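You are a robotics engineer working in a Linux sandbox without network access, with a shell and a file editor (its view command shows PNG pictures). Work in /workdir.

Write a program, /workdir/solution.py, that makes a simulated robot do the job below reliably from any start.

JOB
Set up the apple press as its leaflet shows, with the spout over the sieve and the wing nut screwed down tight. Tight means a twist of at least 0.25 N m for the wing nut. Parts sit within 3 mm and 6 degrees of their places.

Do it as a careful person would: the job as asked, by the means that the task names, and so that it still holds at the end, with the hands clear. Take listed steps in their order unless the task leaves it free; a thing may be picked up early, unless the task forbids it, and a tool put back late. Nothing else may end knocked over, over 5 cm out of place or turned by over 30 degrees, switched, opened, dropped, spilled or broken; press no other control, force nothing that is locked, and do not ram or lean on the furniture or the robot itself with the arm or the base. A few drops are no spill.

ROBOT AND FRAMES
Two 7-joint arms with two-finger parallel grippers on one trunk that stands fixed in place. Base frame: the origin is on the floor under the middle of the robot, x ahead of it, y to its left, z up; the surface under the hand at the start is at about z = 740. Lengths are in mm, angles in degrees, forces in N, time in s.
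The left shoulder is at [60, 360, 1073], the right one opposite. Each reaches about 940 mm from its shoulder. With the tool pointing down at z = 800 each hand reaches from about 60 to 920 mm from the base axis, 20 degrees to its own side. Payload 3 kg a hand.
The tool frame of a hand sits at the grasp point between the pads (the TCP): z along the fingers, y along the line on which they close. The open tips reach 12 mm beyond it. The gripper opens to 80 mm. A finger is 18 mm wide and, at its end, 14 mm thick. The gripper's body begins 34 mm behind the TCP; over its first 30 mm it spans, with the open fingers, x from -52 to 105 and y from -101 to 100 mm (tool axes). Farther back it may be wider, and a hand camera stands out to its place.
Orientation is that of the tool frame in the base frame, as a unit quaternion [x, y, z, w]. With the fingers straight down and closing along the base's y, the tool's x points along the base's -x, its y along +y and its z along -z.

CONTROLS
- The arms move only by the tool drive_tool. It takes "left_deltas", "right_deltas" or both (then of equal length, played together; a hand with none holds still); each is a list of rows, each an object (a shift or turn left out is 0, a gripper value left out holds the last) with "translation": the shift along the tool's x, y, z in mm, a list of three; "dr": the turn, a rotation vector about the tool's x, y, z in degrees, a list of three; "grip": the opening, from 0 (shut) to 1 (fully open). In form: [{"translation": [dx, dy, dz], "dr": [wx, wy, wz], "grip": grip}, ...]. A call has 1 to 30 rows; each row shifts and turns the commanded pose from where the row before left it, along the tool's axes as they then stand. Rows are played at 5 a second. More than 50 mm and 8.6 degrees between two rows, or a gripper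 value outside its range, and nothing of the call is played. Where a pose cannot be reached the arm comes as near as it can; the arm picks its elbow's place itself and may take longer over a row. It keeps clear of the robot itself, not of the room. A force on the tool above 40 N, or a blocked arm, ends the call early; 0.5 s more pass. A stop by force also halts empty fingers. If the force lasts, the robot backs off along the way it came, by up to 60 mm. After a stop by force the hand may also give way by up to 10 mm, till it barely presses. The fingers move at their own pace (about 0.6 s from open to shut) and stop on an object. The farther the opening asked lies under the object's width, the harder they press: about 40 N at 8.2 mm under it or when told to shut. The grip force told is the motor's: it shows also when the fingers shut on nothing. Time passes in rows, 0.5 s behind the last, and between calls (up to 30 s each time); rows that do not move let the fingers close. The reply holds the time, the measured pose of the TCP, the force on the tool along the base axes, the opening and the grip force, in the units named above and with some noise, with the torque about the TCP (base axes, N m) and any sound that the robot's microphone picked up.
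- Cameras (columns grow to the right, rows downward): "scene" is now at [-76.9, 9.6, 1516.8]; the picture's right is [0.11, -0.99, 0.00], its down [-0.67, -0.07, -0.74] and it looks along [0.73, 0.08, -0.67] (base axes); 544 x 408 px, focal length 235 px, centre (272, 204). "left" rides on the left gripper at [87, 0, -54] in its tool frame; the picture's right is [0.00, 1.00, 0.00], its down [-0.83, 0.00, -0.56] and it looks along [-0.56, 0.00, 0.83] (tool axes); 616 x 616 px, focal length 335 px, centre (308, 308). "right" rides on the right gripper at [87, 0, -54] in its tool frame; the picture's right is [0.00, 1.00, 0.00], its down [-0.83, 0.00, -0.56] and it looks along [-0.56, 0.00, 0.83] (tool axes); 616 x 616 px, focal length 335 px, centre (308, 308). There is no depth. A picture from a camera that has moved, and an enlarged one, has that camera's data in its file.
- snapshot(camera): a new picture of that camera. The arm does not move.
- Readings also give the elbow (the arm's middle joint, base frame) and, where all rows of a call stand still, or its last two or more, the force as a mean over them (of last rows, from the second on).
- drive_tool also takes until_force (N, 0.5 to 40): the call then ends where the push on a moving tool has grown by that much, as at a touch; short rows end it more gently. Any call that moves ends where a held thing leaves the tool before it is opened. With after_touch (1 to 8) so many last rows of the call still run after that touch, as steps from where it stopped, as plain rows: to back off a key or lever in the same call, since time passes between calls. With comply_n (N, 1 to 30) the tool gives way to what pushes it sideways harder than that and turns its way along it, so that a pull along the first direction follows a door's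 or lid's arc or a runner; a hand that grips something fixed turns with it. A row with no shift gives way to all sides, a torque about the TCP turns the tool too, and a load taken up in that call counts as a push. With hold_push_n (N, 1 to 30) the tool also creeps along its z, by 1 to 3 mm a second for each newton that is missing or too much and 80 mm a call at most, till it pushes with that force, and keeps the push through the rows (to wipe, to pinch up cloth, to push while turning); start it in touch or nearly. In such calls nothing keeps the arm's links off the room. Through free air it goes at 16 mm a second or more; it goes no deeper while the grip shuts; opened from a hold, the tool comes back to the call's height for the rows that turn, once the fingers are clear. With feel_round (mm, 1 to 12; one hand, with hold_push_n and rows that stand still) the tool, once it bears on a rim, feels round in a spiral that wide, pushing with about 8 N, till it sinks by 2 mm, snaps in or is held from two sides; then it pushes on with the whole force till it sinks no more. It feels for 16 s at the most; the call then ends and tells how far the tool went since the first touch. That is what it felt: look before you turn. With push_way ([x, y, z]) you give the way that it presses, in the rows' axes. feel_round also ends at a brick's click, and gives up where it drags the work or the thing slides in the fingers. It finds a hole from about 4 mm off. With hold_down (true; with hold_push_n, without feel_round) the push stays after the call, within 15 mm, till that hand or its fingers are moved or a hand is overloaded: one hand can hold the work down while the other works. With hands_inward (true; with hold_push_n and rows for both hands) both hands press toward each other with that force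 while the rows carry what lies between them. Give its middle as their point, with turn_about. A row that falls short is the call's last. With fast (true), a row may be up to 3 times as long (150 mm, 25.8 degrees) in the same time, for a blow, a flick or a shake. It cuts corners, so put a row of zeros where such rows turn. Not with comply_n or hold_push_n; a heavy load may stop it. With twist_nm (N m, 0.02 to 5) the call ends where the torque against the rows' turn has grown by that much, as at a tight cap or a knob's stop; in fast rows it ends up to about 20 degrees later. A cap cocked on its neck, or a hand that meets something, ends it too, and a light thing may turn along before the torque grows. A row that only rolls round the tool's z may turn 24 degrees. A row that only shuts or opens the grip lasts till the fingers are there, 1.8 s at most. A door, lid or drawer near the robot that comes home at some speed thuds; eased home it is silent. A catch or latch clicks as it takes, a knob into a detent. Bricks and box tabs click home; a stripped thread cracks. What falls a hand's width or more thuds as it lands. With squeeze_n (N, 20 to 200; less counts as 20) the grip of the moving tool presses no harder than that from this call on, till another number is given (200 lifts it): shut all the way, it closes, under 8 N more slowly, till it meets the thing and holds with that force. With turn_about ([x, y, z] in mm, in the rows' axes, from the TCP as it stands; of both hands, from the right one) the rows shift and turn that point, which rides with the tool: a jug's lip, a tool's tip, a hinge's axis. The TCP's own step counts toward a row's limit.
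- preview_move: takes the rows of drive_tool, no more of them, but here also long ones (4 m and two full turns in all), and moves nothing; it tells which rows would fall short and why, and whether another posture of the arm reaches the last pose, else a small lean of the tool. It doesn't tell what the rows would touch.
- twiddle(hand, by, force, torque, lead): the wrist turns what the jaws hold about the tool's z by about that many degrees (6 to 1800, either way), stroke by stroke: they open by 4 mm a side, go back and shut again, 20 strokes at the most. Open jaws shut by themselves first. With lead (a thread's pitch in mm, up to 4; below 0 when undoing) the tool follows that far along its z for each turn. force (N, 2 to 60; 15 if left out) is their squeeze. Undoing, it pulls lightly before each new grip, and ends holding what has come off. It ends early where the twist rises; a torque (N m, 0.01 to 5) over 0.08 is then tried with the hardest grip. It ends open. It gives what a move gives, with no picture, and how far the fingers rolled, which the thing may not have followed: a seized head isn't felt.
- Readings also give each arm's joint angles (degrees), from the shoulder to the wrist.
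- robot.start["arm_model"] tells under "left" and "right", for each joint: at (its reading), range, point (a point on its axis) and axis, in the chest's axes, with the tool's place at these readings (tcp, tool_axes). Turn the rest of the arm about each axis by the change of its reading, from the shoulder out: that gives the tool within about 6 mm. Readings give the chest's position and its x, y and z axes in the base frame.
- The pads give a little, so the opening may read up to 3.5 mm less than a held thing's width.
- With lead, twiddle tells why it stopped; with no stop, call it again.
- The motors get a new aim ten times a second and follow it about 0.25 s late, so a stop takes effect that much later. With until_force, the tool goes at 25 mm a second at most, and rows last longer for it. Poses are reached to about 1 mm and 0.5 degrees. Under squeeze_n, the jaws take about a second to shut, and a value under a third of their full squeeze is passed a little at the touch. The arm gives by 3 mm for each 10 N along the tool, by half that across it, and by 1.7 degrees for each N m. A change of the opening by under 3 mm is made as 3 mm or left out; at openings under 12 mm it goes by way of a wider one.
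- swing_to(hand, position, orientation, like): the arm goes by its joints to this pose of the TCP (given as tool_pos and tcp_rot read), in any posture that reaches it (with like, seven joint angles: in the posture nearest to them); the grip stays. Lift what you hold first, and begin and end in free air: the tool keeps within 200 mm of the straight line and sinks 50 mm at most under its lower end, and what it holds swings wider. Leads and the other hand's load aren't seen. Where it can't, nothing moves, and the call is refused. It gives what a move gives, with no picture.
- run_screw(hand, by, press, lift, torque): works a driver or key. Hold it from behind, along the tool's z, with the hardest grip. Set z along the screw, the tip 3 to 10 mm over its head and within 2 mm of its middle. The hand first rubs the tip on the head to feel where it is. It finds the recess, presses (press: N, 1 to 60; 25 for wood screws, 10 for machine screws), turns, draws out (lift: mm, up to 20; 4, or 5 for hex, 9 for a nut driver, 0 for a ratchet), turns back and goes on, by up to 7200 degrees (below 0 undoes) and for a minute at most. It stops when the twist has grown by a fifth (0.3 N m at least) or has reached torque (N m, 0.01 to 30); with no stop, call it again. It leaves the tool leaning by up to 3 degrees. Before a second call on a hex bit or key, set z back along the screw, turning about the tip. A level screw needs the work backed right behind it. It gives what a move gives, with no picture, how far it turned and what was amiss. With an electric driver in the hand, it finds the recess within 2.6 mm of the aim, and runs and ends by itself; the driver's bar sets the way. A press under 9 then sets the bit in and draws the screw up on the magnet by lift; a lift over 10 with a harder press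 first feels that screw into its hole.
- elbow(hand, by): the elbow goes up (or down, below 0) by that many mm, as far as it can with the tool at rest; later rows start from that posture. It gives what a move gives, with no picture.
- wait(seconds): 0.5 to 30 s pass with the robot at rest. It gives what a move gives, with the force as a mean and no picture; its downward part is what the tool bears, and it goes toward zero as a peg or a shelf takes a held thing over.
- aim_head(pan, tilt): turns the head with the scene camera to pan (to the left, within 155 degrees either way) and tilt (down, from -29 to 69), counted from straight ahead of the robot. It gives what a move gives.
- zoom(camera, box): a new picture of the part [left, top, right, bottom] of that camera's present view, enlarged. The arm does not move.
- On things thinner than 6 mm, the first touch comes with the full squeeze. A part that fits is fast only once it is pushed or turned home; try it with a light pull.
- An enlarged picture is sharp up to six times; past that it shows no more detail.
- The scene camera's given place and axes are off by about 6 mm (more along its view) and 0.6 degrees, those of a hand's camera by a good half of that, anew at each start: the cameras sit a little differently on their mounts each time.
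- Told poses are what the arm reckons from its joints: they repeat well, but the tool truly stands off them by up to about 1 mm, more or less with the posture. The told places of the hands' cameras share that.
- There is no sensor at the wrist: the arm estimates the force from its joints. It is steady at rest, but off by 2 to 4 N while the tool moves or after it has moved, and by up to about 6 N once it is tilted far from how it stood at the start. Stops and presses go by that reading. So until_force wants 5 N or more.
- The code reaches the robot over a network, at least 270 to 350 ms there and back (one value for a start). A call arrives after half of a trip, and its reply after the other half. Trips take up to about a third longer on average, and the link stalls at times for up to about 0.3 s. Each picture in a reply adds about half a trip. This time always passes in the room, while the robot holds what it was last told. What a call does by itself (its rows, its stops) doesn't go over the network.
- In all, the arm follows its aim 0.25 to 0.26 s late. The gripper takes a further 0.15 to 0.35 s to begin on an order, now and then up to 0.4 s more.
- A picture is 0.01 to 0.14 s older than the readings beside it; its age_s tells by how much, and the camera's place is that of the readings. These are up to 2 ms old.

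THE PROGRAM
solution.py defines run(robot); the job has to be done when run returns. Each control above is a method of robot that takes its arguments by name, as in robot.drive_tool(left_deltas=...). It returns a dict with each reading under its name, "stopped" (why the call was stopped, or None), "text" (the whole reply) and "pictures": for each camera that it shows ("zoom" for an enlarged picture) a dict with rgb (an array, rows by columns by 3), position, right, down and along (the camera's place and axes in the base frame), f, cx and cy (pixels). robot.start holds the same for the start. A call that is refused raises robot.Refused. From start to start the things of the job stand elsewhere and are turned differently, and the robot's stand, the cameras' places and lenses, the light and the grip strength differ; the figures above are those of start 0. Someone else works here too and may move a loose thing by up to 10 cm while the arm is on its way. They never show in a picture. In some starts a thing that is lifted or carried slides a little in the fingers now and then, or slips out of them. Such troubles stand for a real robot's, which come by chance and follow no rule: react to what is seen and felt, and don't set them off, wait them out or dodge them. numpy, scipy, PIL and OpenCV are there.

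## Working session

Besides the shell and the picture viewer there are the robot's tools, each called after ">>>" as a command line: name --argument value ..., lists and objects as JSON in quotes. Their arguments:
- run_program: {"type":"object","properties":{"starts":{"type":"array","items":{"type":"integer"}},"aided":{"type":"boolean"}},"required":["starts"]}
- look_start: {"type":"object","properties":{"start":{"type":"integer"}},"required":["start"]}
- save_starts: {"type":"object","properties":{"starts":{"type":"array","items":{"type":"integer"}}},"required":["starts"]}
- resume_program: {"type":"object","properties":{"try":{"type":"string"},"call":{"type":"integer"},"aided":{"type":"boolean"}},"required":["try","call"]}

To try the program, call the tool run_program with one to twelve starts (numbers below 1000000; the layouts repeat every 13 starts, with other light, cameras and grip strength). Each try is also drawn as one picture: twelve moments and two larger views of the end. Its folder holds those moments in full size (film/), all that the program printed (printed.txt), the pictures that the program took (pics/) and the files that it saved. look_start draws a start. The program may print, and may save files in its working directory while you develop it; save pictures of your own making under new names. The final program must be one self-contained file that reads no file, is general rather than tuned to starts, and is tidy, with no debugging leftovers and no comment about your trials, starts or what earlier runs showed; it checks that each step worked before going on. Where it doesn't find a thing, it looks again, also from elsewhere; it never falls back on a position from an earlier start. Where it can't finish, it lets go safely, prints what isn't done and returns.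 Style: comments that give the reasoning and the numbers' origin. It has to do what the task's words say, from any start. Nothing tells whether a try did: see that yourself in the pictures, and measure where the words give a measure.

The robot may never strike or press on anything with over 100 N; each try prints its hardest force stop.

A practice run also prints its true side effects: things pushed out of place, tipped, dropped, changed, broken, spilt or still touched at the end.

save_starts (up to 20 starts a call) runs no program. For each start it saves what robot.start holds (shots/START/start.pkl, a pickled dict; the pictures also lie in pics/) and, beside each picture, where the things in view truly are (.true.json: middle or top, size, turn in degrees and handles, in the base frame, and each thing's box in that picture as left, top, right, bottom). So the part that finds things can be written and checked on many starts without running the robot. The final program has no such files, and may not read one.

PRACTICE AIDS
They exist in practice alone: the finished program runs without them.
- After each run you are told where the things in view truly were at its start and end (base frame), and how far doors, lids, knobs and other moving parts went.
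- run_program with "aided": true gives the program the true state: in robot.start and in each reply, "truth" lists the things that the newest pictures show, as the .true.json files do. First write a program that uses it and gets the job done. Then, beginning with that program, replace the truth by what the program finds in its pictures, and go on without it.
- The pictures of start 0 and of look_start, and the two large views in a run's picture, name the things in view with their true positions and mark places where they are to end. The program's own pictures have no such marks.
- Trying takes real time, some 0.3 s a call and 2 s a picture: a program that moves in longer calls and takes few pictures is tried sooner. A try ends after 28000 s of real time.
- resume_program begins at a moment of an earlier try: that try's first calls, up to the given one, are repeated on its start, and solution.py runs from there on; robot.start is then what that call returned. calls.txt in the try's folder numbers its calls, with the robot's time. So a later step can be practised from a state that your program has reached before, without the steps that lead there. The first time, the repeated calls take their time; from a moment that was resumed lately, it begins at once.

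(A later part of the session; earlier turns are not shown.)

```bash
cd /workdir; cat src/e_arm.py src/f_plan.py
```

```text
# ======================================================================================
# The arms.
# ======================================================================================
DOWN = pose_of([-EX, EY, -EZ])  # the tool with its fingers straight down, closing along y
CAMERA = pose_of([EY, (-0.8269, 0, -0.5624), (-0.5624, 0, 0.8269)], (86.6, 0, -53.5))  # as told, in the tool's frame
FULL_OPENING = 80.0


def hand_boxes(opening):
    """The gripper as boxes (low and high corner) in the tool's frame: the task's figures, refined by pictures."""
    boxes = [((-19, -101, -50), (19, 101, -34)), ((-25, -101, -75), (25, 101, -50)),  # the body, wider farther back
             ((-31, -101, -108), (31, 101, -75)), ((-53, -17, -87), (-18, 17, -46)),  # and the box on its side
             ((74, -14, -86), (110, 14, -49)), ((18, -7, -86), (74, 7, -56))]  # the camera and its stalk
    for sign in (1, -1):  # each finger: its end, and the root that slants outward
        for half_width, inner, outer, z0, z1 in ((8.75, 0, 14, -6, 12), (10.5, 1, 20, -20, -6), (10.5, 1, 26, -34, -20)):
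            y0, y1 = sorted((sign * (opening / 2 + inner), sign * (opening / 2 + outer)))
            boxes.append(((-half_width, y0, z0), (half_width, y1, z1)))
    return np.array(boxes, float)


def hand_view(picture, tool, mount, opening):
    """The view of a hand camera.  Its own fingers and the body's lower end hide a part of it."""
    boxes = hand_boxes(opening)[[0, 6, 7, 8, 9, 10, 11]] + [[-0.8], [0.8]]
    return View(picture, tool @ mount, [apply(tool, grid(*box.T)) for box in boxes])


class Chain:
    """An arm's joints, for many postures at once."""

    def __init__(self, model, chest):
        self.told = np.array(model["at"], float)
        self.low, self.high = np.array(model["range"], float).T
        self.points = apply(chest, model["point"])
        self.axes = unit(np.array(model["axis"]) @ chest[:3, :3].T)
        self.tool = chest @ pose_of(model["tool_axes"], model["tcp"])

    def forward(self, q):
        """Each joint's point and axis, and the tool's pose."""
        angles = np.radians(q - self.told)[:, :, None, None]
        T, points, axes = np.tile(SAME, (len(q), 1, 1)), [], []
        for k, (point, axis) in enumerate(zip(self.points, self.axes)):
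            points.append(T[:, :3, :3] @ point + T[:, :3, 3])
            axes.append(T[:, :3, :3] @ axis)
            K = np.array([[0, -axis[2], axis[1]], [axis[2], 0, -axis[0]], [-axis[1], axis[0], 0]])
            joint = np.tile(SAME, (len(q), 1, 1))
            joint[:, :3, :3] += np.sin(angles[:, k]) * K + (1 - np.cos(angles[:, k])) * (K @ K)
            joint[:, :3, 3] = point - joint[:, :3, :3] @ point
            T = T @ joint
        return np.stack(points, 1), np.stack(axes, 1), T @ self.tool

    def solve(self, poses, q, rounds):
        """Damped least squares from the postures q on, with a weak pull toward the elbow standing up.
        The last joint is left unbounded.  Returns the postures and how far (mm) each still falls short."""
        lever = 250.0  # mm that weigh as much as a radian
        for _ in range(rounds + 1):
            points, axes, tool = self.forward(q)
            error = np.c_[(poses - tool)[:, :3, 3] / lever, np.radians(rotvec_of(poses @ inv(tool)))]
            J = np.concatenate([np.cross(axes, tool[:, None, :3, 3] - points) / lever, axes], 2)
            pull = -np.radians(q) * (0, 0, 0.1, 0, 0.05, 0, 0)
            rest = error - np.einsum("nji,nj->ni", J, pull)
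            step = pull + (J @ np.linalg.solve(J.transpose(0, 2, 1) @ J + 1e-3 * np.eye(6), rest[..., None]))[..., 0]
            q = q + np.degrees(step * np.minimum(1, 0.4 / np.maximum(np.abs(step).max(1, keepdims=True), 1e-9)))
            q[:, :6] = np.clip(q[:, :6], self.low[:6] + 3, self.high[:6] - 3)
        return q, norm(error) * lever

    def postures(self, poses):
        """The posture that the robot will about take at each pose, and how strained it is (inf: out of reach)."""
        def heading_of(v):
            return np.degrees(np.arctan2(v[..., 1], v[..., 0]))

        # The search starts from the told posture, swung toward the pose and rolled like it.
        q = np.tile(self.told, (len(poses), 1))
        swing = heading_of(poses[:, :3, 3] - self.points[0]) - heading_of(self.tool[:3, 3] - self.points[0])
        q[:, 0] += swing * np.sign(self.axes[0, 2])
        quaternion = Rotation.from_matrix((poses @ inv(self.tool))[:, :3, :3]).as_quat()
        q[:, 6] += (2 * np.degrees(np.arctan2(quaternion[:, 2], quaternion[:, 3])) - swing) * np.sign(self.axes[6, 2])
        q, short = self.solve(poses, q, 22)
        middle = (self.low[6] + self.high[6]) / 2
        q[:, 6] = wrap(q[:, 6] - middle) + middle
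        room = np.minimum(q - self.low, self.high - q)
        room[:, 3] = np.minimum(room[:, 3], q[:, 3] - 27)  # at 27 degrees the elbow is straight
        strain = (np.maximum(0, 1 - room / 40) ** 2).sum(1) * 2 + (q[:, 4] / 120) ** 2 + ((q[:, 6] - middle) / 400) ** 2
        return q, np.where((short < 1.5) & (room.min(1) > 6) & (room[:, 6] > 12), strain, np.inf)


class Link:
    """The robot, with its latest readings."""

    def __init__(self, robot):
        self.robot = robot
        self.readings = dict(robot.start)

    def call(self, control, **arguments):
        reply = getattr(self.robot, control)(**arguments)
        self.readings.update(reply)
        return reply


class Arm:
    def __init__(self, link, side):
        self.link, self.side = link, side
        self.sign = 1 if side == "left" else -1
        start = link.robot.start
        self.chain = Chain(start["arm_model"][side], pose_of(start["chest axes"], start["chest position"]))
        self.shoulder = self.chain.points[0]
        self.home = shift(450, self.sign * 400, 1110) @ DOWN  # above all things, and out of the other arm's way
        self.mount, self.offset = CAMERA, np.zeros(3)  # the camera on the hand; its told place against the tool's
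        self.stand = None  # the stand's pose as this arm reckons it
        self.held = self.grasp = self.grip = None  # the thing in the hand, how it was taken, its pose in the tool's frame

    def reading(self, name):
        return np.array(self.link.readings[f"{self.side}_{name}"], float)

    @property
    def pose(self):
        return pose_of(Rotation.from_quat(self.reading("tcp_rot")).as_matrix().T, self.reading("tool_pos"))

    @property
    def opening(self):
        return float(self.reading("opening"))

    @property
    def free_roll(self):
        """How far the last joint lets the hand turn clockwise and back, with 14 degrees to spare."""
        q7 = self.reading("joint angles")[6]
        room = self.chain.high[6] - q7 - 14, q7 - self.chain.low[6] - 14
        return room if self.chain.axes[6] @ self.chain.tool[:3, 2] > 0 else room[::-1]

    def spheres(self, q):
        """The arm from the gripper's neck to the elbow as balls: their middles for each posture, and their radii.
        The forearm's bar and the wrist's lobe stand out toward the robot's middle."""
        points, axes, tool = self.chain.forward(q)
        neck = [(0, 0, -150), (0, 0, -200), (0, 0, -245), (55, 0, -125), (-55, 0, -125)]
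        wrist, back, inward = points[:, 4], self.sign * axes[:, 4], -self.sign * axes[:, 5]
        forearm = [(0, 0), (0, 75), (60, 85), (120, 80), (170, 10), (240, 0), (310, 0)]
        middles = [tool[:, :3, :3] @ p + tool[:, :3, 3] for p in neck]
        middles += [wrist + a * back + b * inward for a, b in forearm] + [points[:, 3]]
        return np.stack(middles, 1), np.array([48, 48, 48, 28, 28, 60, 58, 42, 42, 62, 62, 62, 78])

    def drive(self, poses, speed=45.0, spin=8.0, opening=None, rest=0, **options):
        """Goes through the poses, by at most speed mm and spin degrees a row, then stands still for rest rows.
        Returns why the robot stopped early, or None."""
        rows, last = [], self.pose
        for goal in poses:
            start, step = last, difference(goal, last)
            count = int(max(1, np.ceil(norm(step[:3]) / speed), np.ceil(norm(step[3:]) / spin)))
            for k in range(1, count + 1):
                here = nudged(start, step * k / count)
                delta, last = inv(last) @ here, here
                rows.append({"translation": delta[:3, 3].tolist(), "dr": rotvec_of(delta).tolist()})
        return self.play(rows, opening, rest, **options)

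    def roll(self, angle, spin=24.0, **options):
        """Turns the hand about its own z: clockwise, seen from above."""
        count = int(abs(angle) / spin) + 1
        return self.play([{"dr": [0.0, 0.0, angle / count]} for _ in range(count)], **options)

    def play(self, rows, opening=None, rest=0, **options):
        rows = rows + [{"translation": [0.0, 0.0, 0.0]} for _ in range(rest)]
        if opening is not None:
            rows[0]["grip"] = float(np.clip(opening / FULL_OPENING, 0, 1))
        for first in range(0, len(rows), 30):  # a call takes 30 rows
            stopped = self.link.call("drive_tool", **{f"{self.side}_deltas": rows[first:first + 30]}, **options)["stopped"]
            if stopped:
                return stopped
        return None


# ======================================================================================
# Grasps, the leaflet's steps, and the choice of hand, grasp and route.
# ======================================================================================
Grasp = namedtuple("Grasp", "pose width gap cost")  # the tool in the part's frame; gap: air beside each finger


def pinch(x, y, tips, angle, lean, width, cost=0.0, gap=5.0, floor=3.0):
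    """A grasp from above with the pads' middle over (x, y) and the fingertips at the height `tips`, but their
    corners not under `floor`.  The camera is toward `angle`, and the hand leans away from it."""
    T = turn((angle - 180) * EZ) @ turn(lean * EY) @ DOWN
    tips = max(tips, floor + 8.75 * abs(T[2, 0]))  # a finger is 17.5 wide and reaches 12 beyond the TCP
    T[:3, 3] = x - 3 * T[0, 2], y - 3 * T[1, 2], tips - 12 * T[2, 2]
    return Grasp(T, width, gap, cost + (lean / 60) ** 2)


def grasps_of(kind):
    """The ways to hold a part.  Beside the spindle only some leave room for the gripper's body (202 long, 38 thick):
    the planner finds out which.  Costly ones hold less well and serve to bring a part within reach."""
    leans, both = (-25, -15, 0, 15, 25, 35, 45), (0, 180)
    if kind is BEAKER:
        return [pinch(0, 0, 35, 0, lean, 56) for lean in leans]
    if kind is SIEVE:  # by the collar, above the beaker's rim
        return [pinch(0, 0, 19.5, 0, lean, 58) for lean in leans]
    if kind is PLATE:
        return [pinch(0, 0, 0, 0, lean, 30, floor=9) for lean in leans]
    if kind is CAGE:  # by the wall; the body has to lean past the spindle and still clear the rim
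        return [pinch(58.8, side * -2, 69, side * 90, lean, 8, gap=7) for side in (1, -1) for lean in (42, 48)]
    if kind is PAN:  # by the spout, or by the rim between the lugs
        return ([pinch(89, 0, 0, angle, lean, 24, floor=2.5) for angle in both for lean in leans] +
                [pinch(*arc(75.3, at, at, 1)[0], 0, at + side, lean, 3.3, 2.0, gap=6, floor=6)
                 for at in (70, 90, 110, 160, 180, 200, 250, 270, 290) for side in (90, -90) for lean in (0, 25, 45)])
    if kind is BAG:  # from the flat side to the round one, or else from the notch outward
        return ([pinch(x, 25.7, 56, angle, lean, 48, 0.01 * abs(x)) for x in (-27, -23, 23, 27) for angle in both for lean in leans] +
                [pinch(*arc(30.4, at, at, 1)[0], 55, at + side, lean, 43, 2.5, gap=3)
                 for at in (20, 35, 50, 70, 90, 110, 130, 145, 160) for side in (90, -90) for lean in (0, 25, 45)])
    if kind is BOARD:  # by the batten, across or end to end
        return ([pinch(x, 29.75, 0, angle, lean, 15.5, 0.01 * abs(x), floor=16.5)
                 for x in (-24, 0, 24) for angle in both for lean in leans] +
                [pinch(0, 29.75, 0, angle, lean, 68, 0.2, floor=16.5) for angle in (90, -90) for lean in leans])
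    if kind is BLOCK:
        return [pinch(x, 0, 0, 0, lean, 20, 0.01 * abs(x), gap=4.5) for x in (-32, -26, 0, 26, 32) for lean in leans]
    # The nut lies on its side.  A wing is taken from its sloping lower edge to the corner opposite (19.4 degrees
    # off the axis), which leaves the hole free.  An upright nut is taken by its hub.
    lying = [pinch(side * 30.7, 7.15, 6.5, angle + side * 19.4, lean, 27) for side in (1, -1) for angle in both for lean in leans]
    return ([grasp._replace(pose=inv(NUT.rest) @ grasp.pose) for grasp in lying] +
            [pinch(0, 0, 13, angle, 0, 30) for angle in both])


def presses_of(kind):
    """The shut fingers just over a low part's top, to drag it from where no grasp reaches."""
    tops = {BLOCK.name: (0, 0, 20), BOARD.name: (0, 29.75, 32), NUT.name: (0, 0, 30)}
    if kind.name not in tops:
        return []
    x, y, z = tops[kind.name]
    presses = [pinch(0, 0, 0, angle, lean, 0, gap=0, floor=z + 2) for angle in range(0, 360, 15) for lean in (0, 20, 32, 44)]
    # What touches is the fingertips' lower edge.
    edges = [apply(press.pose, (8.75 * -np.sign(press.pose[2, 0].round(6)), 0, 12)) for press in presses]
    return [press._replace(pose=inv(kind.rest) @ shift(x - edge[0], y - edge[1]) @ press.pose)
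            for press, edge in zip(presses, edges)]


GRASPS = {kind.name: grasps_of(kind) for kind in PARTS}
PRESSES = {kind.name: presses_of(kind) for kind in PARTS}

# The leaflet's steps 2 to 11.  `places` are in the stand's frame; the heights add up from the parts' sizes.  `entry` is
# how far above its place a part is still clear of what it has to go into, `over` of everything.  A bag sinks 8 below
# the cage's rim, where no finger fits, and so slides the last `drop` by itself.
Step = namedtuple("Step", "kind places entry over drop")
STEPS = (
    Step(BEAKER, [shift(RING_X, 0, 18)], 11, 95, 0),
    Step(SIEVE, [shift(RING_X, 0, 49.7)], 23, 65, 0),
    Step(PAN, [flat_pose(0, 0, 80, 180)], 192, 215, 0),
    Step(CAGE, [shift(z=83.3)], 25, 212, 0),
    Step(BAG, [flat_pose(0, 0, 83.3, yaw) for yaw in (90, -90)], 86, 212, 32),
    Step(BOARD, [flat_pose(0, 0, 155.2, yaw) for yaw in (90, -90)], 20, 140, 0),
    Step(BLOCK, [shift(0, y, 187.2) for y in (23, -23)], 8, 108, 0),
    Step(BLOCK, [flat_pose(x, 0, 207.2, 90) for x in (23, -23)], 8, 88, 0),
    Step(PLATE, [shift(z=227.2)], 44, 68, 0),
    Step(NUT, [shift(z=257)], 15, 39, 0),
)
LOOK_HEIGHT = 90.0  # from so far above its grasp, the hand's camera has a whole part in view


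class Thing:
    def __init__(self, kind, pose, placed=False):
        self.kind, self.pose, self.placed = kind, pose, placed


class Room:
    """What is in the way, as points."""

    def __init__(self, points):
        self.points, self.tree = points, cKDTree(points)

    def around_hand(self, T, opening):
        """The air (mm) around the fingers and around the rest of the gripper."""
        boxes = hand_boxes(opening)
        near = self.points[self.tree.query_ball_point(apply(T, (15, 0, -50)), 175)]
        local = apply(inv(T), near)[:, None]
        air = norm(np.maximum(np.maximum(boxes[:, 0] - local, local - boxes[:, 1]), 0)).min(0, initial=60.0)
        lowest = (boxes * T[2, :3]).min(1).sum(1) + T[2, 3] - TABLE_Z
        air = np.minimum(air, lowest)
        return air[6:].min(), air[:6].min()

    def around_arm(self, arm, q):
        middles, radii = arm.spheres(q)
        return (np.minimum(self.tree.query(middles)[0], middles[..., 2] - TABLE_Z) - radii).min(1)

    def around_points(self, points):
        return min(self.tree.query(points, distance_upper_bound=60)[0].min(), points[:, 2].min() - TABLE_Z)


def turns_of(kind, pose):
    """The turns about its own axis that leave a part at this pose as it is."""
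    if kind is NUT:
        return np.arange(0, 360, 15) if tilt_of(pose) < 20 else [0]
    return np.arange(0, 360, kind.period or 15)


def rate_grasps(arm, kind, grasps, pose, lift, room):
    """For each grasp of a part at this pose: the least cost of having the hand there and up to `lift` above it
    (inf if it can't be had), and the part's pose, turned about its axis, at which that cost is met."""
    turned = np.array([pose @ turn(angle * EZ) for angle in turns_of(kind, pose)])
    tools = (turned[None] @ np.array([grasp.pose for grasp in grasps])[:, None]).reshape(-1, 4, 4)
    q, strain = arm.chain.postures(np.concatenate([tools, raised(tools, lift)]))
    low, high = np.split(q, 2)
    air = np.min([room.around_arm(arm, low + wrap(high - low) * part) for part in (0, 0.5, 1)], 0)
    costs = np.maximum(*np.split(strain, 2)) + np.where(air < 10, np.inf, 2 * np.maximum(0, 1 - air / 50) ** 2)
    costs, tools = costs.reshape(len(grasps), -1), tools.reshape(len(grasps), -1, 4, 4)
    best, best_pose = np.full(len(grasps), np.inf), [pose] * len(grasps)
    for i, grasp in enumerate(grasps):
        for j in np.argsort(costs[i]):
            if costs[i, j] >= best[i]:
                break
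            fingers, body = np.inf, np.inf
            for height in [h for h in (0, 12, 30, 55, 85, 120, 160) if h < lift] + [lift]:
                fingers, body = np.minimum((fingers, body), room.around_hand(raised(tools[i, j], height), grasp.width + 2 * grasp.gap))
                if fingers < 0.8 or body < 3:
                    break
            else:
                cost = costs[i, j] + 2 * max(0, 1 - body / 16) ** 2 + max(0, 1 - fingers / 3) ** 2
                if cost < best[i]:
                    best[i], best_pose[i] = cost, turned[j]
    return best, best_pose


def sweep(A, B, laps=0, bow=(0.0, 0.0, 0.0)):
    """Poses from A to B, a row apart, off the straight line by `bow` in the middle.
    What turns about the vertical does so the short way round, plus `laps`."""
    quaternion = Rotation.from_matrix((B @ inv(A))[:3, :3]).as_quat()
    twist = wrap(2 * np.degrees(np.arctan2(quaternion[2], quaternion[3]))) + 360 * laps
    swing, move, bow = rotvec_of(turn(-twist * EZ) @ B @ inv(A)), B[:3, 3] - A[:3, 3], np.array(bow)
    count = int(max(np.hypot(twist, norm(swing)) / 7.9, np.hypot(norm(move), np.pi * norm(bow)) / 40)) + 1
    poses = []
    for part in np.arange(1, count + 1) / count:
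        T = turn(part * twist * EZ) @ turn(part * swing) @ A
        T[:3, 3] = A[:3, 3] + part * move + np.sin(np.pi * part) * bow
        poses.append(T)
    return poses


def find_route(arm, start, q7, goal, opening, room, load=None):
    """Poses that take the hand up, across and down to the goal, or None.  The way across keeps 22 mm of air, since
    the arm lags and cuts corners.  `load` are the points of a held part in the tool's frame."""
    heights = sorted({max(TABLE_Z + z, min(start[2, 3], goal[2, 3])) for z in (0, 130, 190, 260, 330, 400)})
    # A bow toward the shoulder gets round the spindle and keeps a leaning hand within reach; one upward gets over it.
    for (pull, hump), height in itertools.product(((0, 0), (0, 90), (130, 0), (130, 90), (260, 0)), heights):
        A, B = (raised(T, max(0.0, height - T[2, 3])) for T in (start, goal))
        bow = pull * unit((arm.shoulder - (A + B)[:3, 3] / 2) * (1, 1, 0)) + hump * EZ
        for laps in (0, -1, 1):
            up, across, down = sweep(start, A), sweep(A, B, laps, bow), sweep(B, goal)
            way = up + across + down
            q, strain = arm.chain.postures(np.array(way))
            q[:, 6] = np.unwrap(np.r_[q7, q[:, 6]], period=360)[1:]
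            if q[:, 6].min() < arm.chain.low[6] + 8 or q[:, 6].max() > arm.chain.high[6] - 8:
                continue
            if np.isinf(strain[len(up):]).any() or np.abs(np.diff(q, axis=0)).max() > 40 or room.around_arm(arm, q).min() < 5:
                break
            if all(min(room.around_hand(T, opening)) > 22 and (load is None or room.around_points(apply(T, load)) > 22)
                   for T in [A] + across) and all(min(room.around_hand(T, opening)) > 0.5 for T in up[1:] + down):
                return way
            break
    return None
```

```bash
cd /workdir; sed -n 1,240p src/g_job.py
```

```text
# ======================================================================================
# The job.
# ======================================================================================
class Trouble(Exception):
    """Something is not as planned: look again and plan anew."""


def aim(target, bearing, elevation, distance, flipped=False):
    """The tool's pose at which its camera looks at the target along this bearing, and down by this elevation.
    With the fingers straight down, the camera looks down by 55.8 degrees."""
    if flipped:
        T = turn((bearing + 180) * EZ) @ turn((180 - elevation - 55.8) * EY) @ DOWN
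    else:
        T = turn(bearing * EZ) @ turn((elevation - 55.8) * EY) @ DOWN
    camera = T @ CAMERA
    return shift(*(np.array(target) - camera[:3, 2] * distance - camera[:3, 3])) @ T


def table_views(arm):
    """Two looks at the arm's half of the table from the robot's side, and two from straight above its far part."""
    s = arm.sign
    return [aim((700, s * 420, TABLE_Z), 0, 75, 450), aim((700, s * 120, TABLE_Z), -s * 15, 75, 450),
            aim((800, s * 100, TABLE_Z), s * 20, 90, 450, True), aim((830, s * 400, TABLE_Z), s * 20, 90, 450, True)]


Shot = namedtuple("Shot", "picture tool opening")
Move = namedtuple("Move", "cost arm thing grasp source goal")  # source, goal: the part's pose before and after
NUT_SEAT = 247.2  # the plate's top above the table
TOUCH = 7.0  # N; the force reading wanders by up to 4


def opening_for(grasp):
    return min(grasp.width + 2 * grasp.gap, FULL_OPENING)


class Job:
    def __init__(self, robot):
        self.link = Link(robot)
        self.arms = [Arm(self.link, side) for side in ("left", "right")]
        self.things, self.stand, self.top, self.move = [], None, None, None
        self.clutter = np.zeros((1, 3))
        self.mishaps = Counter()  # by arm and grasp

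    # ---- Moving about -----------------------------------------------------------------
    def room(self, thing=None, pose=None):
        """What is in the way, with this thing left out or put at another pose."""
        poses = [(t, pose if t is thing else t.pose) for t in self.things]
        return Room(np.vstack([self.clutter] + [apply(T, t.kind.shape.skin) for t, T in poses if T is not None]))

    def travel(self, arm, goal, opening=None):
        for other in self.arms:
            if other is not arm and norm(difference(other.home, other.pose)) > 10:
                self.follow_route(other, other.home)
        self.follow_route(arm, goal, opening)

    def follow_route(self, arm, goal, opening=None):
        load = apply(arm.grip, arm.held.kind.shape.skin[::4]) if arm.held else None
        way = find_route(arm, arm.pose, arm.reading("joint angles")[6], goal, max(opening or 0, arm.opening),
                         self.room(arm.held), load)
        if way is None:
            raise Trouble(f"the {arm.side} hand has no free way")
        stopped = arm.drive(way, opening=opening, rest=1)
        if stopped:
            raise Trouble(f"the {arm.side} hand was stopped on its way: {stopped}")
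        if norm(difference(goal, arm.pose)) > 12:
            raise Trouble(f"the {arm.side} hand fell short")

    # ---- Looking ----------------------------------------------------------------------
    def shoot(self, arm, points=None):
        """A picture by the hand's camera, enlarged to these points if there are any."""
        if points is None:
            picture = self.link.call("snapshot", camera=arm.side)["pictures"][arm.side]
        else:
            lens = self.link.robot.start["pictures"][arm.side]
            local = apply(inv(arm.pose @ arm.mount), points)
            pixels = local[:, :2] / local[:, 2:] * lens["f"] + (lens["cx"], lens["cy"])
            size = len(lens["rgb"])
            side = int(np.clip(np.ptp(pixels, axis=0).max() + 40, size / 4, size))
            left, top = np.clip((pixels.min(0) + pixels.max(0) - side) / 2, 0, size - side).astype(int).tolist()
            picture = self.link.call("zoom", camera=arm.side, box=[left, top, left + side, top + side])["pictures"]["zoom"]
        camera = pose_of([picture["right"], picture["down"], picture["along"]], picture["position"])
        return Shot(picture, camera @ inv(CAMERA), arm.opening)

    @staticmethod
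    def view_of(arm, shot):
        return hand_view(shot.picture, shift(*arm.offset) @ shot.tool, arm.mount, shot.opening)

    def look(self, arm, points=None):
        return self.view_of(arm, self.shoot(arm, points))

    def near(self, pose, without=None):
        """The things that may hide something at this pose."""
        return [(t.kind.shape, t.pose) for t in self.things
                if t is not without and t.pose is not None and norm(t.pose[:2, 3] - pose[:2, 3]) < 250]

    def known(self):
        return [(t.kind.shape, t.pose) for t in self.things if t.pose is not None]

    def survey(self):
        """Finds the stand, calibrates both hand cameras on it, and finds the parts and what else is in the way."""
        for arm in self.arms:
            arm.drive([raised(arm.pose, arm.home[2, 3] - arm.pose[2, 3]), arm.home])
        shots = []
        for aside in (0, -70):
            for arm in self.arms:
                for pose in table_views(arm):
                    self.travel(arm, shift(aside, aside * arm.sign) @ pose)
                    shots.append((arm, self.shoot(arm)))
            views = [self.view_of(*shot) for shot in shots]
            found = detect(STAND, views, table_map(views), [], 1, together=1, rise=5)
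            if found:
                break
        else:
            raise Trouble("the stand was not found")
        self.stand = Thing(STAND, flat_pose(*found[0][:2, 3], TABLE_Z, yaw_of(found[0])), placed=True)
        self.things = [self.stand] + [Thing(kind, None) for kind in PARTS for _ in range(kind.count)]
        for arm in self.arms[::-1]:
            self.calibrate(arm, [shot for taker, shot in shots if taker is arm])
        views = [self.view_of(*shot) for shot in shots]
        self.top = table_map(views)
        self.find_missing(views)
        for thing in self.things:
            if thing.pose is None:
                self.search(thing, self.stand.pose)
        self.clutter = clutter(views, self.top, self.known())

    def calibrate(self, arm, wide_shots):
        """Looks at the stand from four sides.  A camera that is off its told place would see it move."""
        middle = apply(self.stand.pose, (-30, 0, 60))
        shots, offsets = list(wide_shots), []
        for bearing, elevation, distance in ((40, 70, 360), (-20, 56, 380), (-90, 60, 380), (-140, 80, 360)):
            self.travel(arm, aim(middle, arm.sign * bearing, elevation, distance))
            self.link.call("wait", seconds=0.5)
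            shots.append(self.shoot(arm, apply(self.stand.pose, STAND.shape.skin)))
            offsets.append(arm.pose[:3, 3] - shots[-1].tool[:3, 3])
        arm.offset = np.mean(offsets, 0)
        arm.mount, arm.stand, share = calibrate([(self.view_of(arm, shot), shift(*arm.offset) @ shot.tool)
                                                 for shot in shots], self.stand.pose)
        if share < 0.5:
            raise Trouble(f"the {arm.side} camera could not be calibrated")
        self.stand.pose = arm.stand

    def find_missing(self, views):
        for kind in PARTS:
            missing = [t for t in self.things if t.kind is kind and t.pose is None]
            if missing:
                for thing, pose in zip(missing, detect(kind, views, self.top, self.known(), len(missing))):
                    thing.pose = pose

    def search(self, thing, last_seen):
        """Looks for a part around where it was last seen, then over the whole table."""
        thing.pose = None
        spot = np.r_[last_seen[:2, 3], TABLE_Z]
        arm = min(self.arms, key=lambda a: norm(a.shoulder - spot))
        bearing = heading(spot - arm.shoulder)
        looks = [(arm, aim(spot, bearing, 68, 420)), (arm, aim(spot, bearing, 90, 400, True))]
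        looks += [(a, pose) for a in sorted(self.arms, key=lambda a: a is not arm) for pose in table_views(a)]
        views = []
        for arm, pose in looks:
            try:
                self.travel(arm, pose)
            except Trouble:
                continue
            views.append(self.look(arm))
            if len(views) > 1:
                self.find_missing(views)
                if thing.pose is not None:
                    return
        raise Trouble(f"a {thing.kind.name} was not found")

    # ---- Planning ---------------------------------------------------------------------
    def rate(self, arm, thing, pose, lift, grasps=None):
        """Moves that have the hand on a thing at this pose, one for each grasp."""
        grasps = GRASPS[thing.kind.name] if grasps is None else grasps
        costs, poses = rate_grasps(arm, thing.kind, grasps, pose, lift, self.room(thing, pose))
        return [Move(cost + 0.4 * self.mishaps[arm, id(grasp)] ** 2, arm, thing, grasp, T, T)
                for cost, grasp, T in zip(costs, grasps, poses)]

    @staticmethod
    def best_join(starts, ends):
        """The cheapest move from a start to the end with the same grasp."""
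        moves = [a._replace(cost=a.cost + b.cost + a.grasp.cost, goal=b.goal) for a, b in zip(starts, ends)]
        return min(moves, key=lambda move: move.cost)

    @staticmethod
    def best_few(moves):
        return sorted((m for m in moves if np.isfinite(m.cost)), key=lambda m: m.cost + m.grasp.cost)[:5]

    def free_spots(self, thing, arms):
        """Places on the table with room for a thing, the handiest for these arms first."""
        radius = norm(apply(thing.kind.rest, thing.kind.shape.skin - thing.kind.shape.middle) [:, :2]
                      - thing.kind.rest[:2, 3]).max()
        cells = grid(*AREA)
        air = cKDTree(self.room(thing).points[:, :2]).query(cells)[0] - radius
        inside = ndimage.distance_transform_edt(np.pad(self.top, 1))[1:-1, 1:-1].ravel() * CELL - radius
        # A hand works best about 600 from its shoulder, and with air around the thing.
        cost = sum(np.abs(norm(cells - arm.shoulder[:2]) - 600) for arm in arms) + 3 * np.maximum(0, 70 - air)
        cost[(air < 14) | (inside < 15)] = np.inf
        spots = []
        while len(spots) < 4 and np.isfinite(cost.min()):
            spots.append(cells[cost.argmin()])
            cost[norm(cells - spots[-1]) < 90] = np.inf
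        return spots

    def resting_poses(self, thing, arms):
        kind = thing.kind
        rest = shift(*-apply(kind.rest, kind.shape.middle)[:2]) @ kind.rest
        return [flat_pose(*spot, TABLE_Z, yaw) @ rest
                for spot in self.free_spots(thing, arms) for yaw in (range(0, kind.period, 30) if kind.period else [0])]

    def plan_detour(self, starts, ends):
        """The cheapest move to a spot on the table from which the part can be brought to one of the ends."""
        best = None
        for first, second in itertools.product(self.arms, self.arms):
            before, after = (self.best_few([m for m in moves if m.arm is arm]) for moves, arm in ((starts, first), (ends, second)))
            if not before or not after:
                continue
            thing = before[0].thing
            before = [m for m in before if m.thing is thing]
            for pose in self.resting_poses(thing, (first, second)):
                least = sum(m[0].cost + m[0].grasp.cost for m in (before, after))
                if best and best.cost < least + 1.0:
                    break
                there = self.best_join(before, self.rate(first, thing, pose, 50, [m.grasp for m in before]))
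                if np.isfinite(there.cost):
                    on = self.best_join(self.rate(second, thing, pose, LOOK_HEIGHT, [m.grasp for m in after]), after)
                    if np.isfinite(on.cost) and (best is None or there.cost + on.cost < best.cost):
                        best = there._replace(cost=there.cost + on.cost)
        return best

    def plan_drag(self, thing):
        """The cheapest straight drag after which a hand can take the thing."""
        best, room = None, self.room(thing)
        skin = apply(thing.pose, thing.kind.shape.skin[::5]) + 2 * EZ
        for arm in self.arms if PRESSES[thing.kind.name] else ():
            starts = self.best_few(self.rate(arm, thing, thing.pose, LOOK_HEIGHT, PRESSES[thing.kind.name]))
            for length, angle in itertools.product((60, 110, 160), span(75, 25)) if starts else ():
                pull = apply(turn(angle * EZ), unit((arm.shoulder - thing.pose[:3, 3]) * (1, 1, 0)) * length)
                if min(room.tree.query(skin + pull * part)[0].min() for part in np.linspace(0.1, 1, 10)) < 8:
                    continue
```

```bash
cd /workdir; sed -n 240,470p src/g_job.py
```

```text
                    continue
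                moves = [m._replace(goal=shift(*pull) @ m.source) for m in starts]
                moves = [m for m in moves if all(
                    np.isfinite(self.rate(arm, thing, shift(*pull * part) @ m.source, 40, [m.grasp])[0].cost) for part in (0.5, 1))][:1]
                for move in moves:
                    after = min(m.cost + m.grasp.cost for m in self.rate(arm, thing, move.goal, LOOK_HEIGHT))
                    cost = move.cost + min(after, 20) + length / 100
                    if best is None or cost < best.cost:
                        best = move._replace(cost=cost)
        return best

    # ---- Handling ---------------------------------------------------------------------
    def approach(self, move, height):
        """Looks at the thing from above its grasp, and goes down to this height over the grasp, which it returns."""
        arm, thing, grasp = move.arm, move.thing, move.grasp
        self.travel(arm, raised(move.source @ grasp.pose, LOOK_HEIGHT), opening_for(grasp))
        pose, share = locate(thing.kind, move.source, [self.look(arm)], 6, 6, self.near(move.source, thing))
        if share < 0.45:
            self.search(thing, thing.pose)
            raise Trouble(f"a {thing.kind.name} was not where it had been")
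        thing.pose, tool = pose, pose @ grasp.pose
        if arm.drive([raised(tool, LOOK_HEIGHT - 20), raised(tool, height)], until_force=TOUCH):
            raise Trouble(f"the fingers met something on their way to a {thing.kind.name}")
        return tool

    def take(self, move):
        arm, thing, grasp = move.arm, move.thing, move.grasp
        arm.drive([self.approach(move, 4)], until_force=TOUCH)
        arm.drive([], opening=0, rest=1)
        arm.held, arm.grasp, arm.grip = thing, grasp, inv(arm.pose) @ thing.pose
        if arm.opening > grasp.width + 4 or not self.measure_grip(arm):
            self.let_go(arm, thing.pose, LOOK_HEIGHT * EZ)
            raise Trouble(f"the fingers did not close on a {thing.kind.name} as they should")
        arm.drive([raised(arm.pose, 40)], speed=15)

    def measure_grip(self, arm):
        """Finds how the thing sits in the fingers: it may slide along the pads, and turn between them."""
        if arm.opening < arm.grasp.width - 6:
            return False
        shape, shot = arm.held.kind.shape, self.shoot(arm)
        view, tool = self.view_of(arm, shot), shift(*arm.offset) @ shot.tool
        others = self.near(tool, arm.held)
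        turned = [tool @ turn(angle * EY) @ arm.grip for angle in span(21, 3)]
        slid = scan(shape, turned, grid(span(12, 1.5), [0], span(12, 1.5)) @ tool[:3, :3].T, view, 1.0, others)
        stayed, slid = (fit(shape, T, [view], (2, 0.7, 2, 0.7, 3, 1.5), others, tool) for T in (tool @ arm.grip, slid))
        pose, share = slid if slid[1] > stayed[1] + 0.03 else stayed
        if share > 0.45:
            arm.grip, arm.held.pose = inv(tool) @ pose, pose
        return share > 0.45

    def put(self, arm, goal, step):
        """Brings the held thing to the goal, down to where the hand can let it go."""
        name = arm.held.kind.name
        aside = 5.0 if step.places and step.kind in (BAG, BOARD) else 0.0  # their notches pass the spindle with more air

        def tool_at(height, aside=0.0):
            return raised(goal @ shift(y=aside), height) @ inv(arm.grip)

        def check_grip():
            if not self.measure_grip(arm):
                raise Trouble(f"a {name} has slipped")

        self.travel(arm, tool_at(step.over, aside))
        check_grip()
        if arm.drive([tool_at(step.over, aside), tool_at(step.entry, aside), tool_at(step.entry)], until_force=TOUCH):
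            raise Trouble(f"a {name} met something on its way down")
        for miss in np.vstack([(0, 0), arc(1.0, count=4), arc(2.0, 22, 382, 8)]):
            check_grip()
            arm.drive([shift(*miss) @ tool_at(step.entry)], rest=1)
            arm.drive([shift(*miss) @ tool_at(step.drop or -2.5)], until_force=TOUCH)
            height = (arm.pose @ arm.grip - goal)[2, 3]
            if height < step.drop + 1.5:
                return
            arm.drive([raised(arm.pose, step.entry - height)], speed=10, rest=1)
        raise Trouble(f"a {name} would not go in")

    def let_go(self, arm, pose, away):
        arm.drive([], opening=opening_for(arm.grasp), rest=2)
        arm.held.pose, arm.held = pose, None
        if arm.drive([shift(*away) @ arm.pose], until_force=TOUCH):
            raise Trouble("the fingers caught on something")

    def lay_down(self, arm, pose):
        self.put(arm, pose, Step(arm.held.kind, [], 10, 50, 0))
        self.let_go(arm, pose, 50 * EZ)

    def drag(self, move):
        arm, thing = move.arm, move.thing
        if not arm.drive([raised(self.approach(move, 4), -6)], until_force=TOUCH):
            raise Trouble(f"the fingers did not meet a {thing.kind.name}")
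        pull = move.goal[:3, 3] - move.source[:3, 3]
        arm.drive([shift(*pull) @ arm.pose], speed=8, hold_push_n=6, push_way=(-arm.pose[2, :3]).tolist())
        thing.pose = shift(*pull) @ thing.pose
        arm.drive([raised(arm.pose, LOOK_HEIGHT)], speed=20, rest=1)
        thing.pose, share = locate(thing.kind, thing.pose, [self.look(arm)], 30, 60, self.near(thing.pose, thing))
        if share < 0.45:
            self.search(thing, thing.pose)

    def recover(self):
        """Empties the hands after a trouble."""
        for arm in self.arms:
            thing = arm.held
            if thing and arm.opening < max(arm.grasp.width - 6, 0.8):
                arm.held = None
                self.search(thing, arm.pose)
            elif thing:
                moves = [self.rate(arm, thing, pose, 50, [arm.grasp])[0] for pose in self.resting_poses(thing, [arm])]
                if not self.best_few(moves):
                    raise Trouble(f"there is no room to put a {thing.kind.name} down")
                self.lay_down(arm, self.best_few(moves)[0].goal)

    # ---- The steps --------------------------------------------------------------------
    def advance(self, step, place):
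        """Does the next move toward having a part at this place.  Tells whether it is there now."""
        things = [t for t in self.things if t.kind is step.kind and not t.placed]
        for thing in things:
            if thing.pose is None:
                self.search(thing, self.stand.pose)
        starts, ends, direct = [], [], []
        for arm in self.arms:
            arrivals = self.rate(arm, things[0], raised(arm.stand @ place, step.drop), step.over - step.drop)
            ends += arrivals
            for thing in things:
                departures = self.rate(arm, thing, thing.pose, LOOK_HEIGHT)
                starts += departures
                direct.append(self.best_join(departures, arrivals))
        move = min(direct, key=lambda m: m.cost)
        detour = self.plan_detour(starts, ends) if move.cost > 4 else None
        if detour and detour.cost + 1 < move.cost:
            self.move = detour
            self.take(detour)
            self.lay_down(detour.arm, detour.goal)
            return False
        if np.isinf(move.cost):
            drags = [drag for drag in map(self.plan_drag, things) if drag]
            if not drags:
                raise Trouble(f"no hand can take a {step.kind.name}")
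            self.move = min(drags, key=lambda m: m.cost)
            self.drag(self.move)
            return False
        self.move = move
        arm, thing, goal = move.arm, move.thing, raised(move.goal, -step.drop)
        self.take(move)
        self.put(arm, goal, step)
        # The nut is held from the side, with one finger under its wing: the hand leaves backward.
        self.let_go(arm, goal, -50 * arm.pose[:3, 2] if step.kind is NUT else (step.over - step.drop) * EZ)
        self.check_placed(arm, thing)
        return True

    def check_placed(self, arm, thing):
        pose, share = fit(thing.kind.shape, thing.pose, [self.look(arm)], (2, 2, 1, 1, 1, 3), self.near(thing.pose, thing))
        thing.placed = True

    def screw(self):
        """Runs the nut down with the half-open fingers as a spanner on its wings.  Tells whether it is tight."""
        nut = next(t for t in self.things if t.kind is NUT)
        seat = self.stand.pose[2, 3] + NUT_SEAT

        def tool_at(arm, yaw, height):
            return flat_pose(*arm.stand[:2, 3], nut.pose[2, 3] + height, yaw) @ DOWN

        options = [(arm.chain.postures(tool_at(arm, yaw, 62)[None])[1][0], arm, yaw)
                   for arm in self.arms for yaw in yaw_of(nut.pose) + np.array([0, 180])]
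        _, arm, yaw = min(options, key=lambda option: option[0])
        self.travel(arm, tool_at(arm, yaw, 62), 42)
        for _ in range(20):  # 10 mm at a pitch of 1.75 make twelve half turns
            if arm.free_roll[1] > 180:
                arm.roll(-180)
            expected = tool_at(arm, yaw_of(arm.pose @ DOWN), 0) @ DOWN
            nut.pose, share = locate(NUT, expected, [self.look(arm)], 0, 90, self.near(expected, nut), rise=1.5)
            if share < 0.45:
                raise Trouble("the nut is not on the spindle")
            yaw = yaw_of(expected) + wrap(yaw_of(nut.pose) - yaw_of(expected), 180)
            if abs(yaw - yaw_of(expected)) > 15:
                arm.drive([tool_at(arm, yaw, 62)])
            if arm.drive([tool_at(arm, yaw_of(arm.pose @ DOWN), 26)], until_force=TOUCH):
                raise Trouble("the fingers met the nut's wings")
            near_seat = nut.pose[2, 3] < seat + 2
            tight = arm.roll(arm.free_roll[0], 8 if near_seat else 24, twist_nm=0.42) and self.feels_tight(arm)
            arm.roll(-45)  # back to the middle between the wings
            arm.drive([raised(arm.pose, 36)])
            if tight:
                if nut.pose[2, 3] > seat + 4:
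                    raise Trouble("the nut binds above its seat")
                return True
        return False

    @staticmethod
    def feels_tight(arm):
        """Turns on by small steps until the twist is plain at rest.  Its reading wanders by 0.2 N m."""
        for _ in range(8):
            arm.roll(2, rest=1)
            if arm.reading("ft_torque")[2] > 0.55:
                return True
        return False

    def persist(self, action, *arguments):
        """Repeats an action until it tells that it is done."""
        for _ in range(12):
            try:
                self.recover()
                if action(*arguments):
                    return
            except Trouble as trouble:
                print(f"Trying again: {trouble}.")
                if self.move:
                    self.mishaps[self.move.arm, id(self.move.grasp)] += 1
        raise Trouble("twelve tries were not enough")

    def withdraw(self):
        for action in (self.recover, *(lambda arm=arm: self.follow_route(arm, arm.home) for arm in self.arms)):
            try:
                action()
            except Trouble as trouble:
                print(f"While withdrawing: {trouble}.")


def run(robot):
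    job = Job(robot)
    tasks = [(f"placing a {step.kind.name}", job.advance, step, place) for step in STEPS for place in step.places]
    tasks.append(("tightening the nut", job.screw))
    try:
        job.survey()
        while tasks:
            job.persist(*tasks[0][1:])
            tasks.pop(0)
        print("The press is set up and the nut is tight.")
    except Trouble as trouble:
        print(f"Giving up: {trouble}. Not done: {', '.join(task[0] for task in tasks)}.")
    job.withdraw()
```

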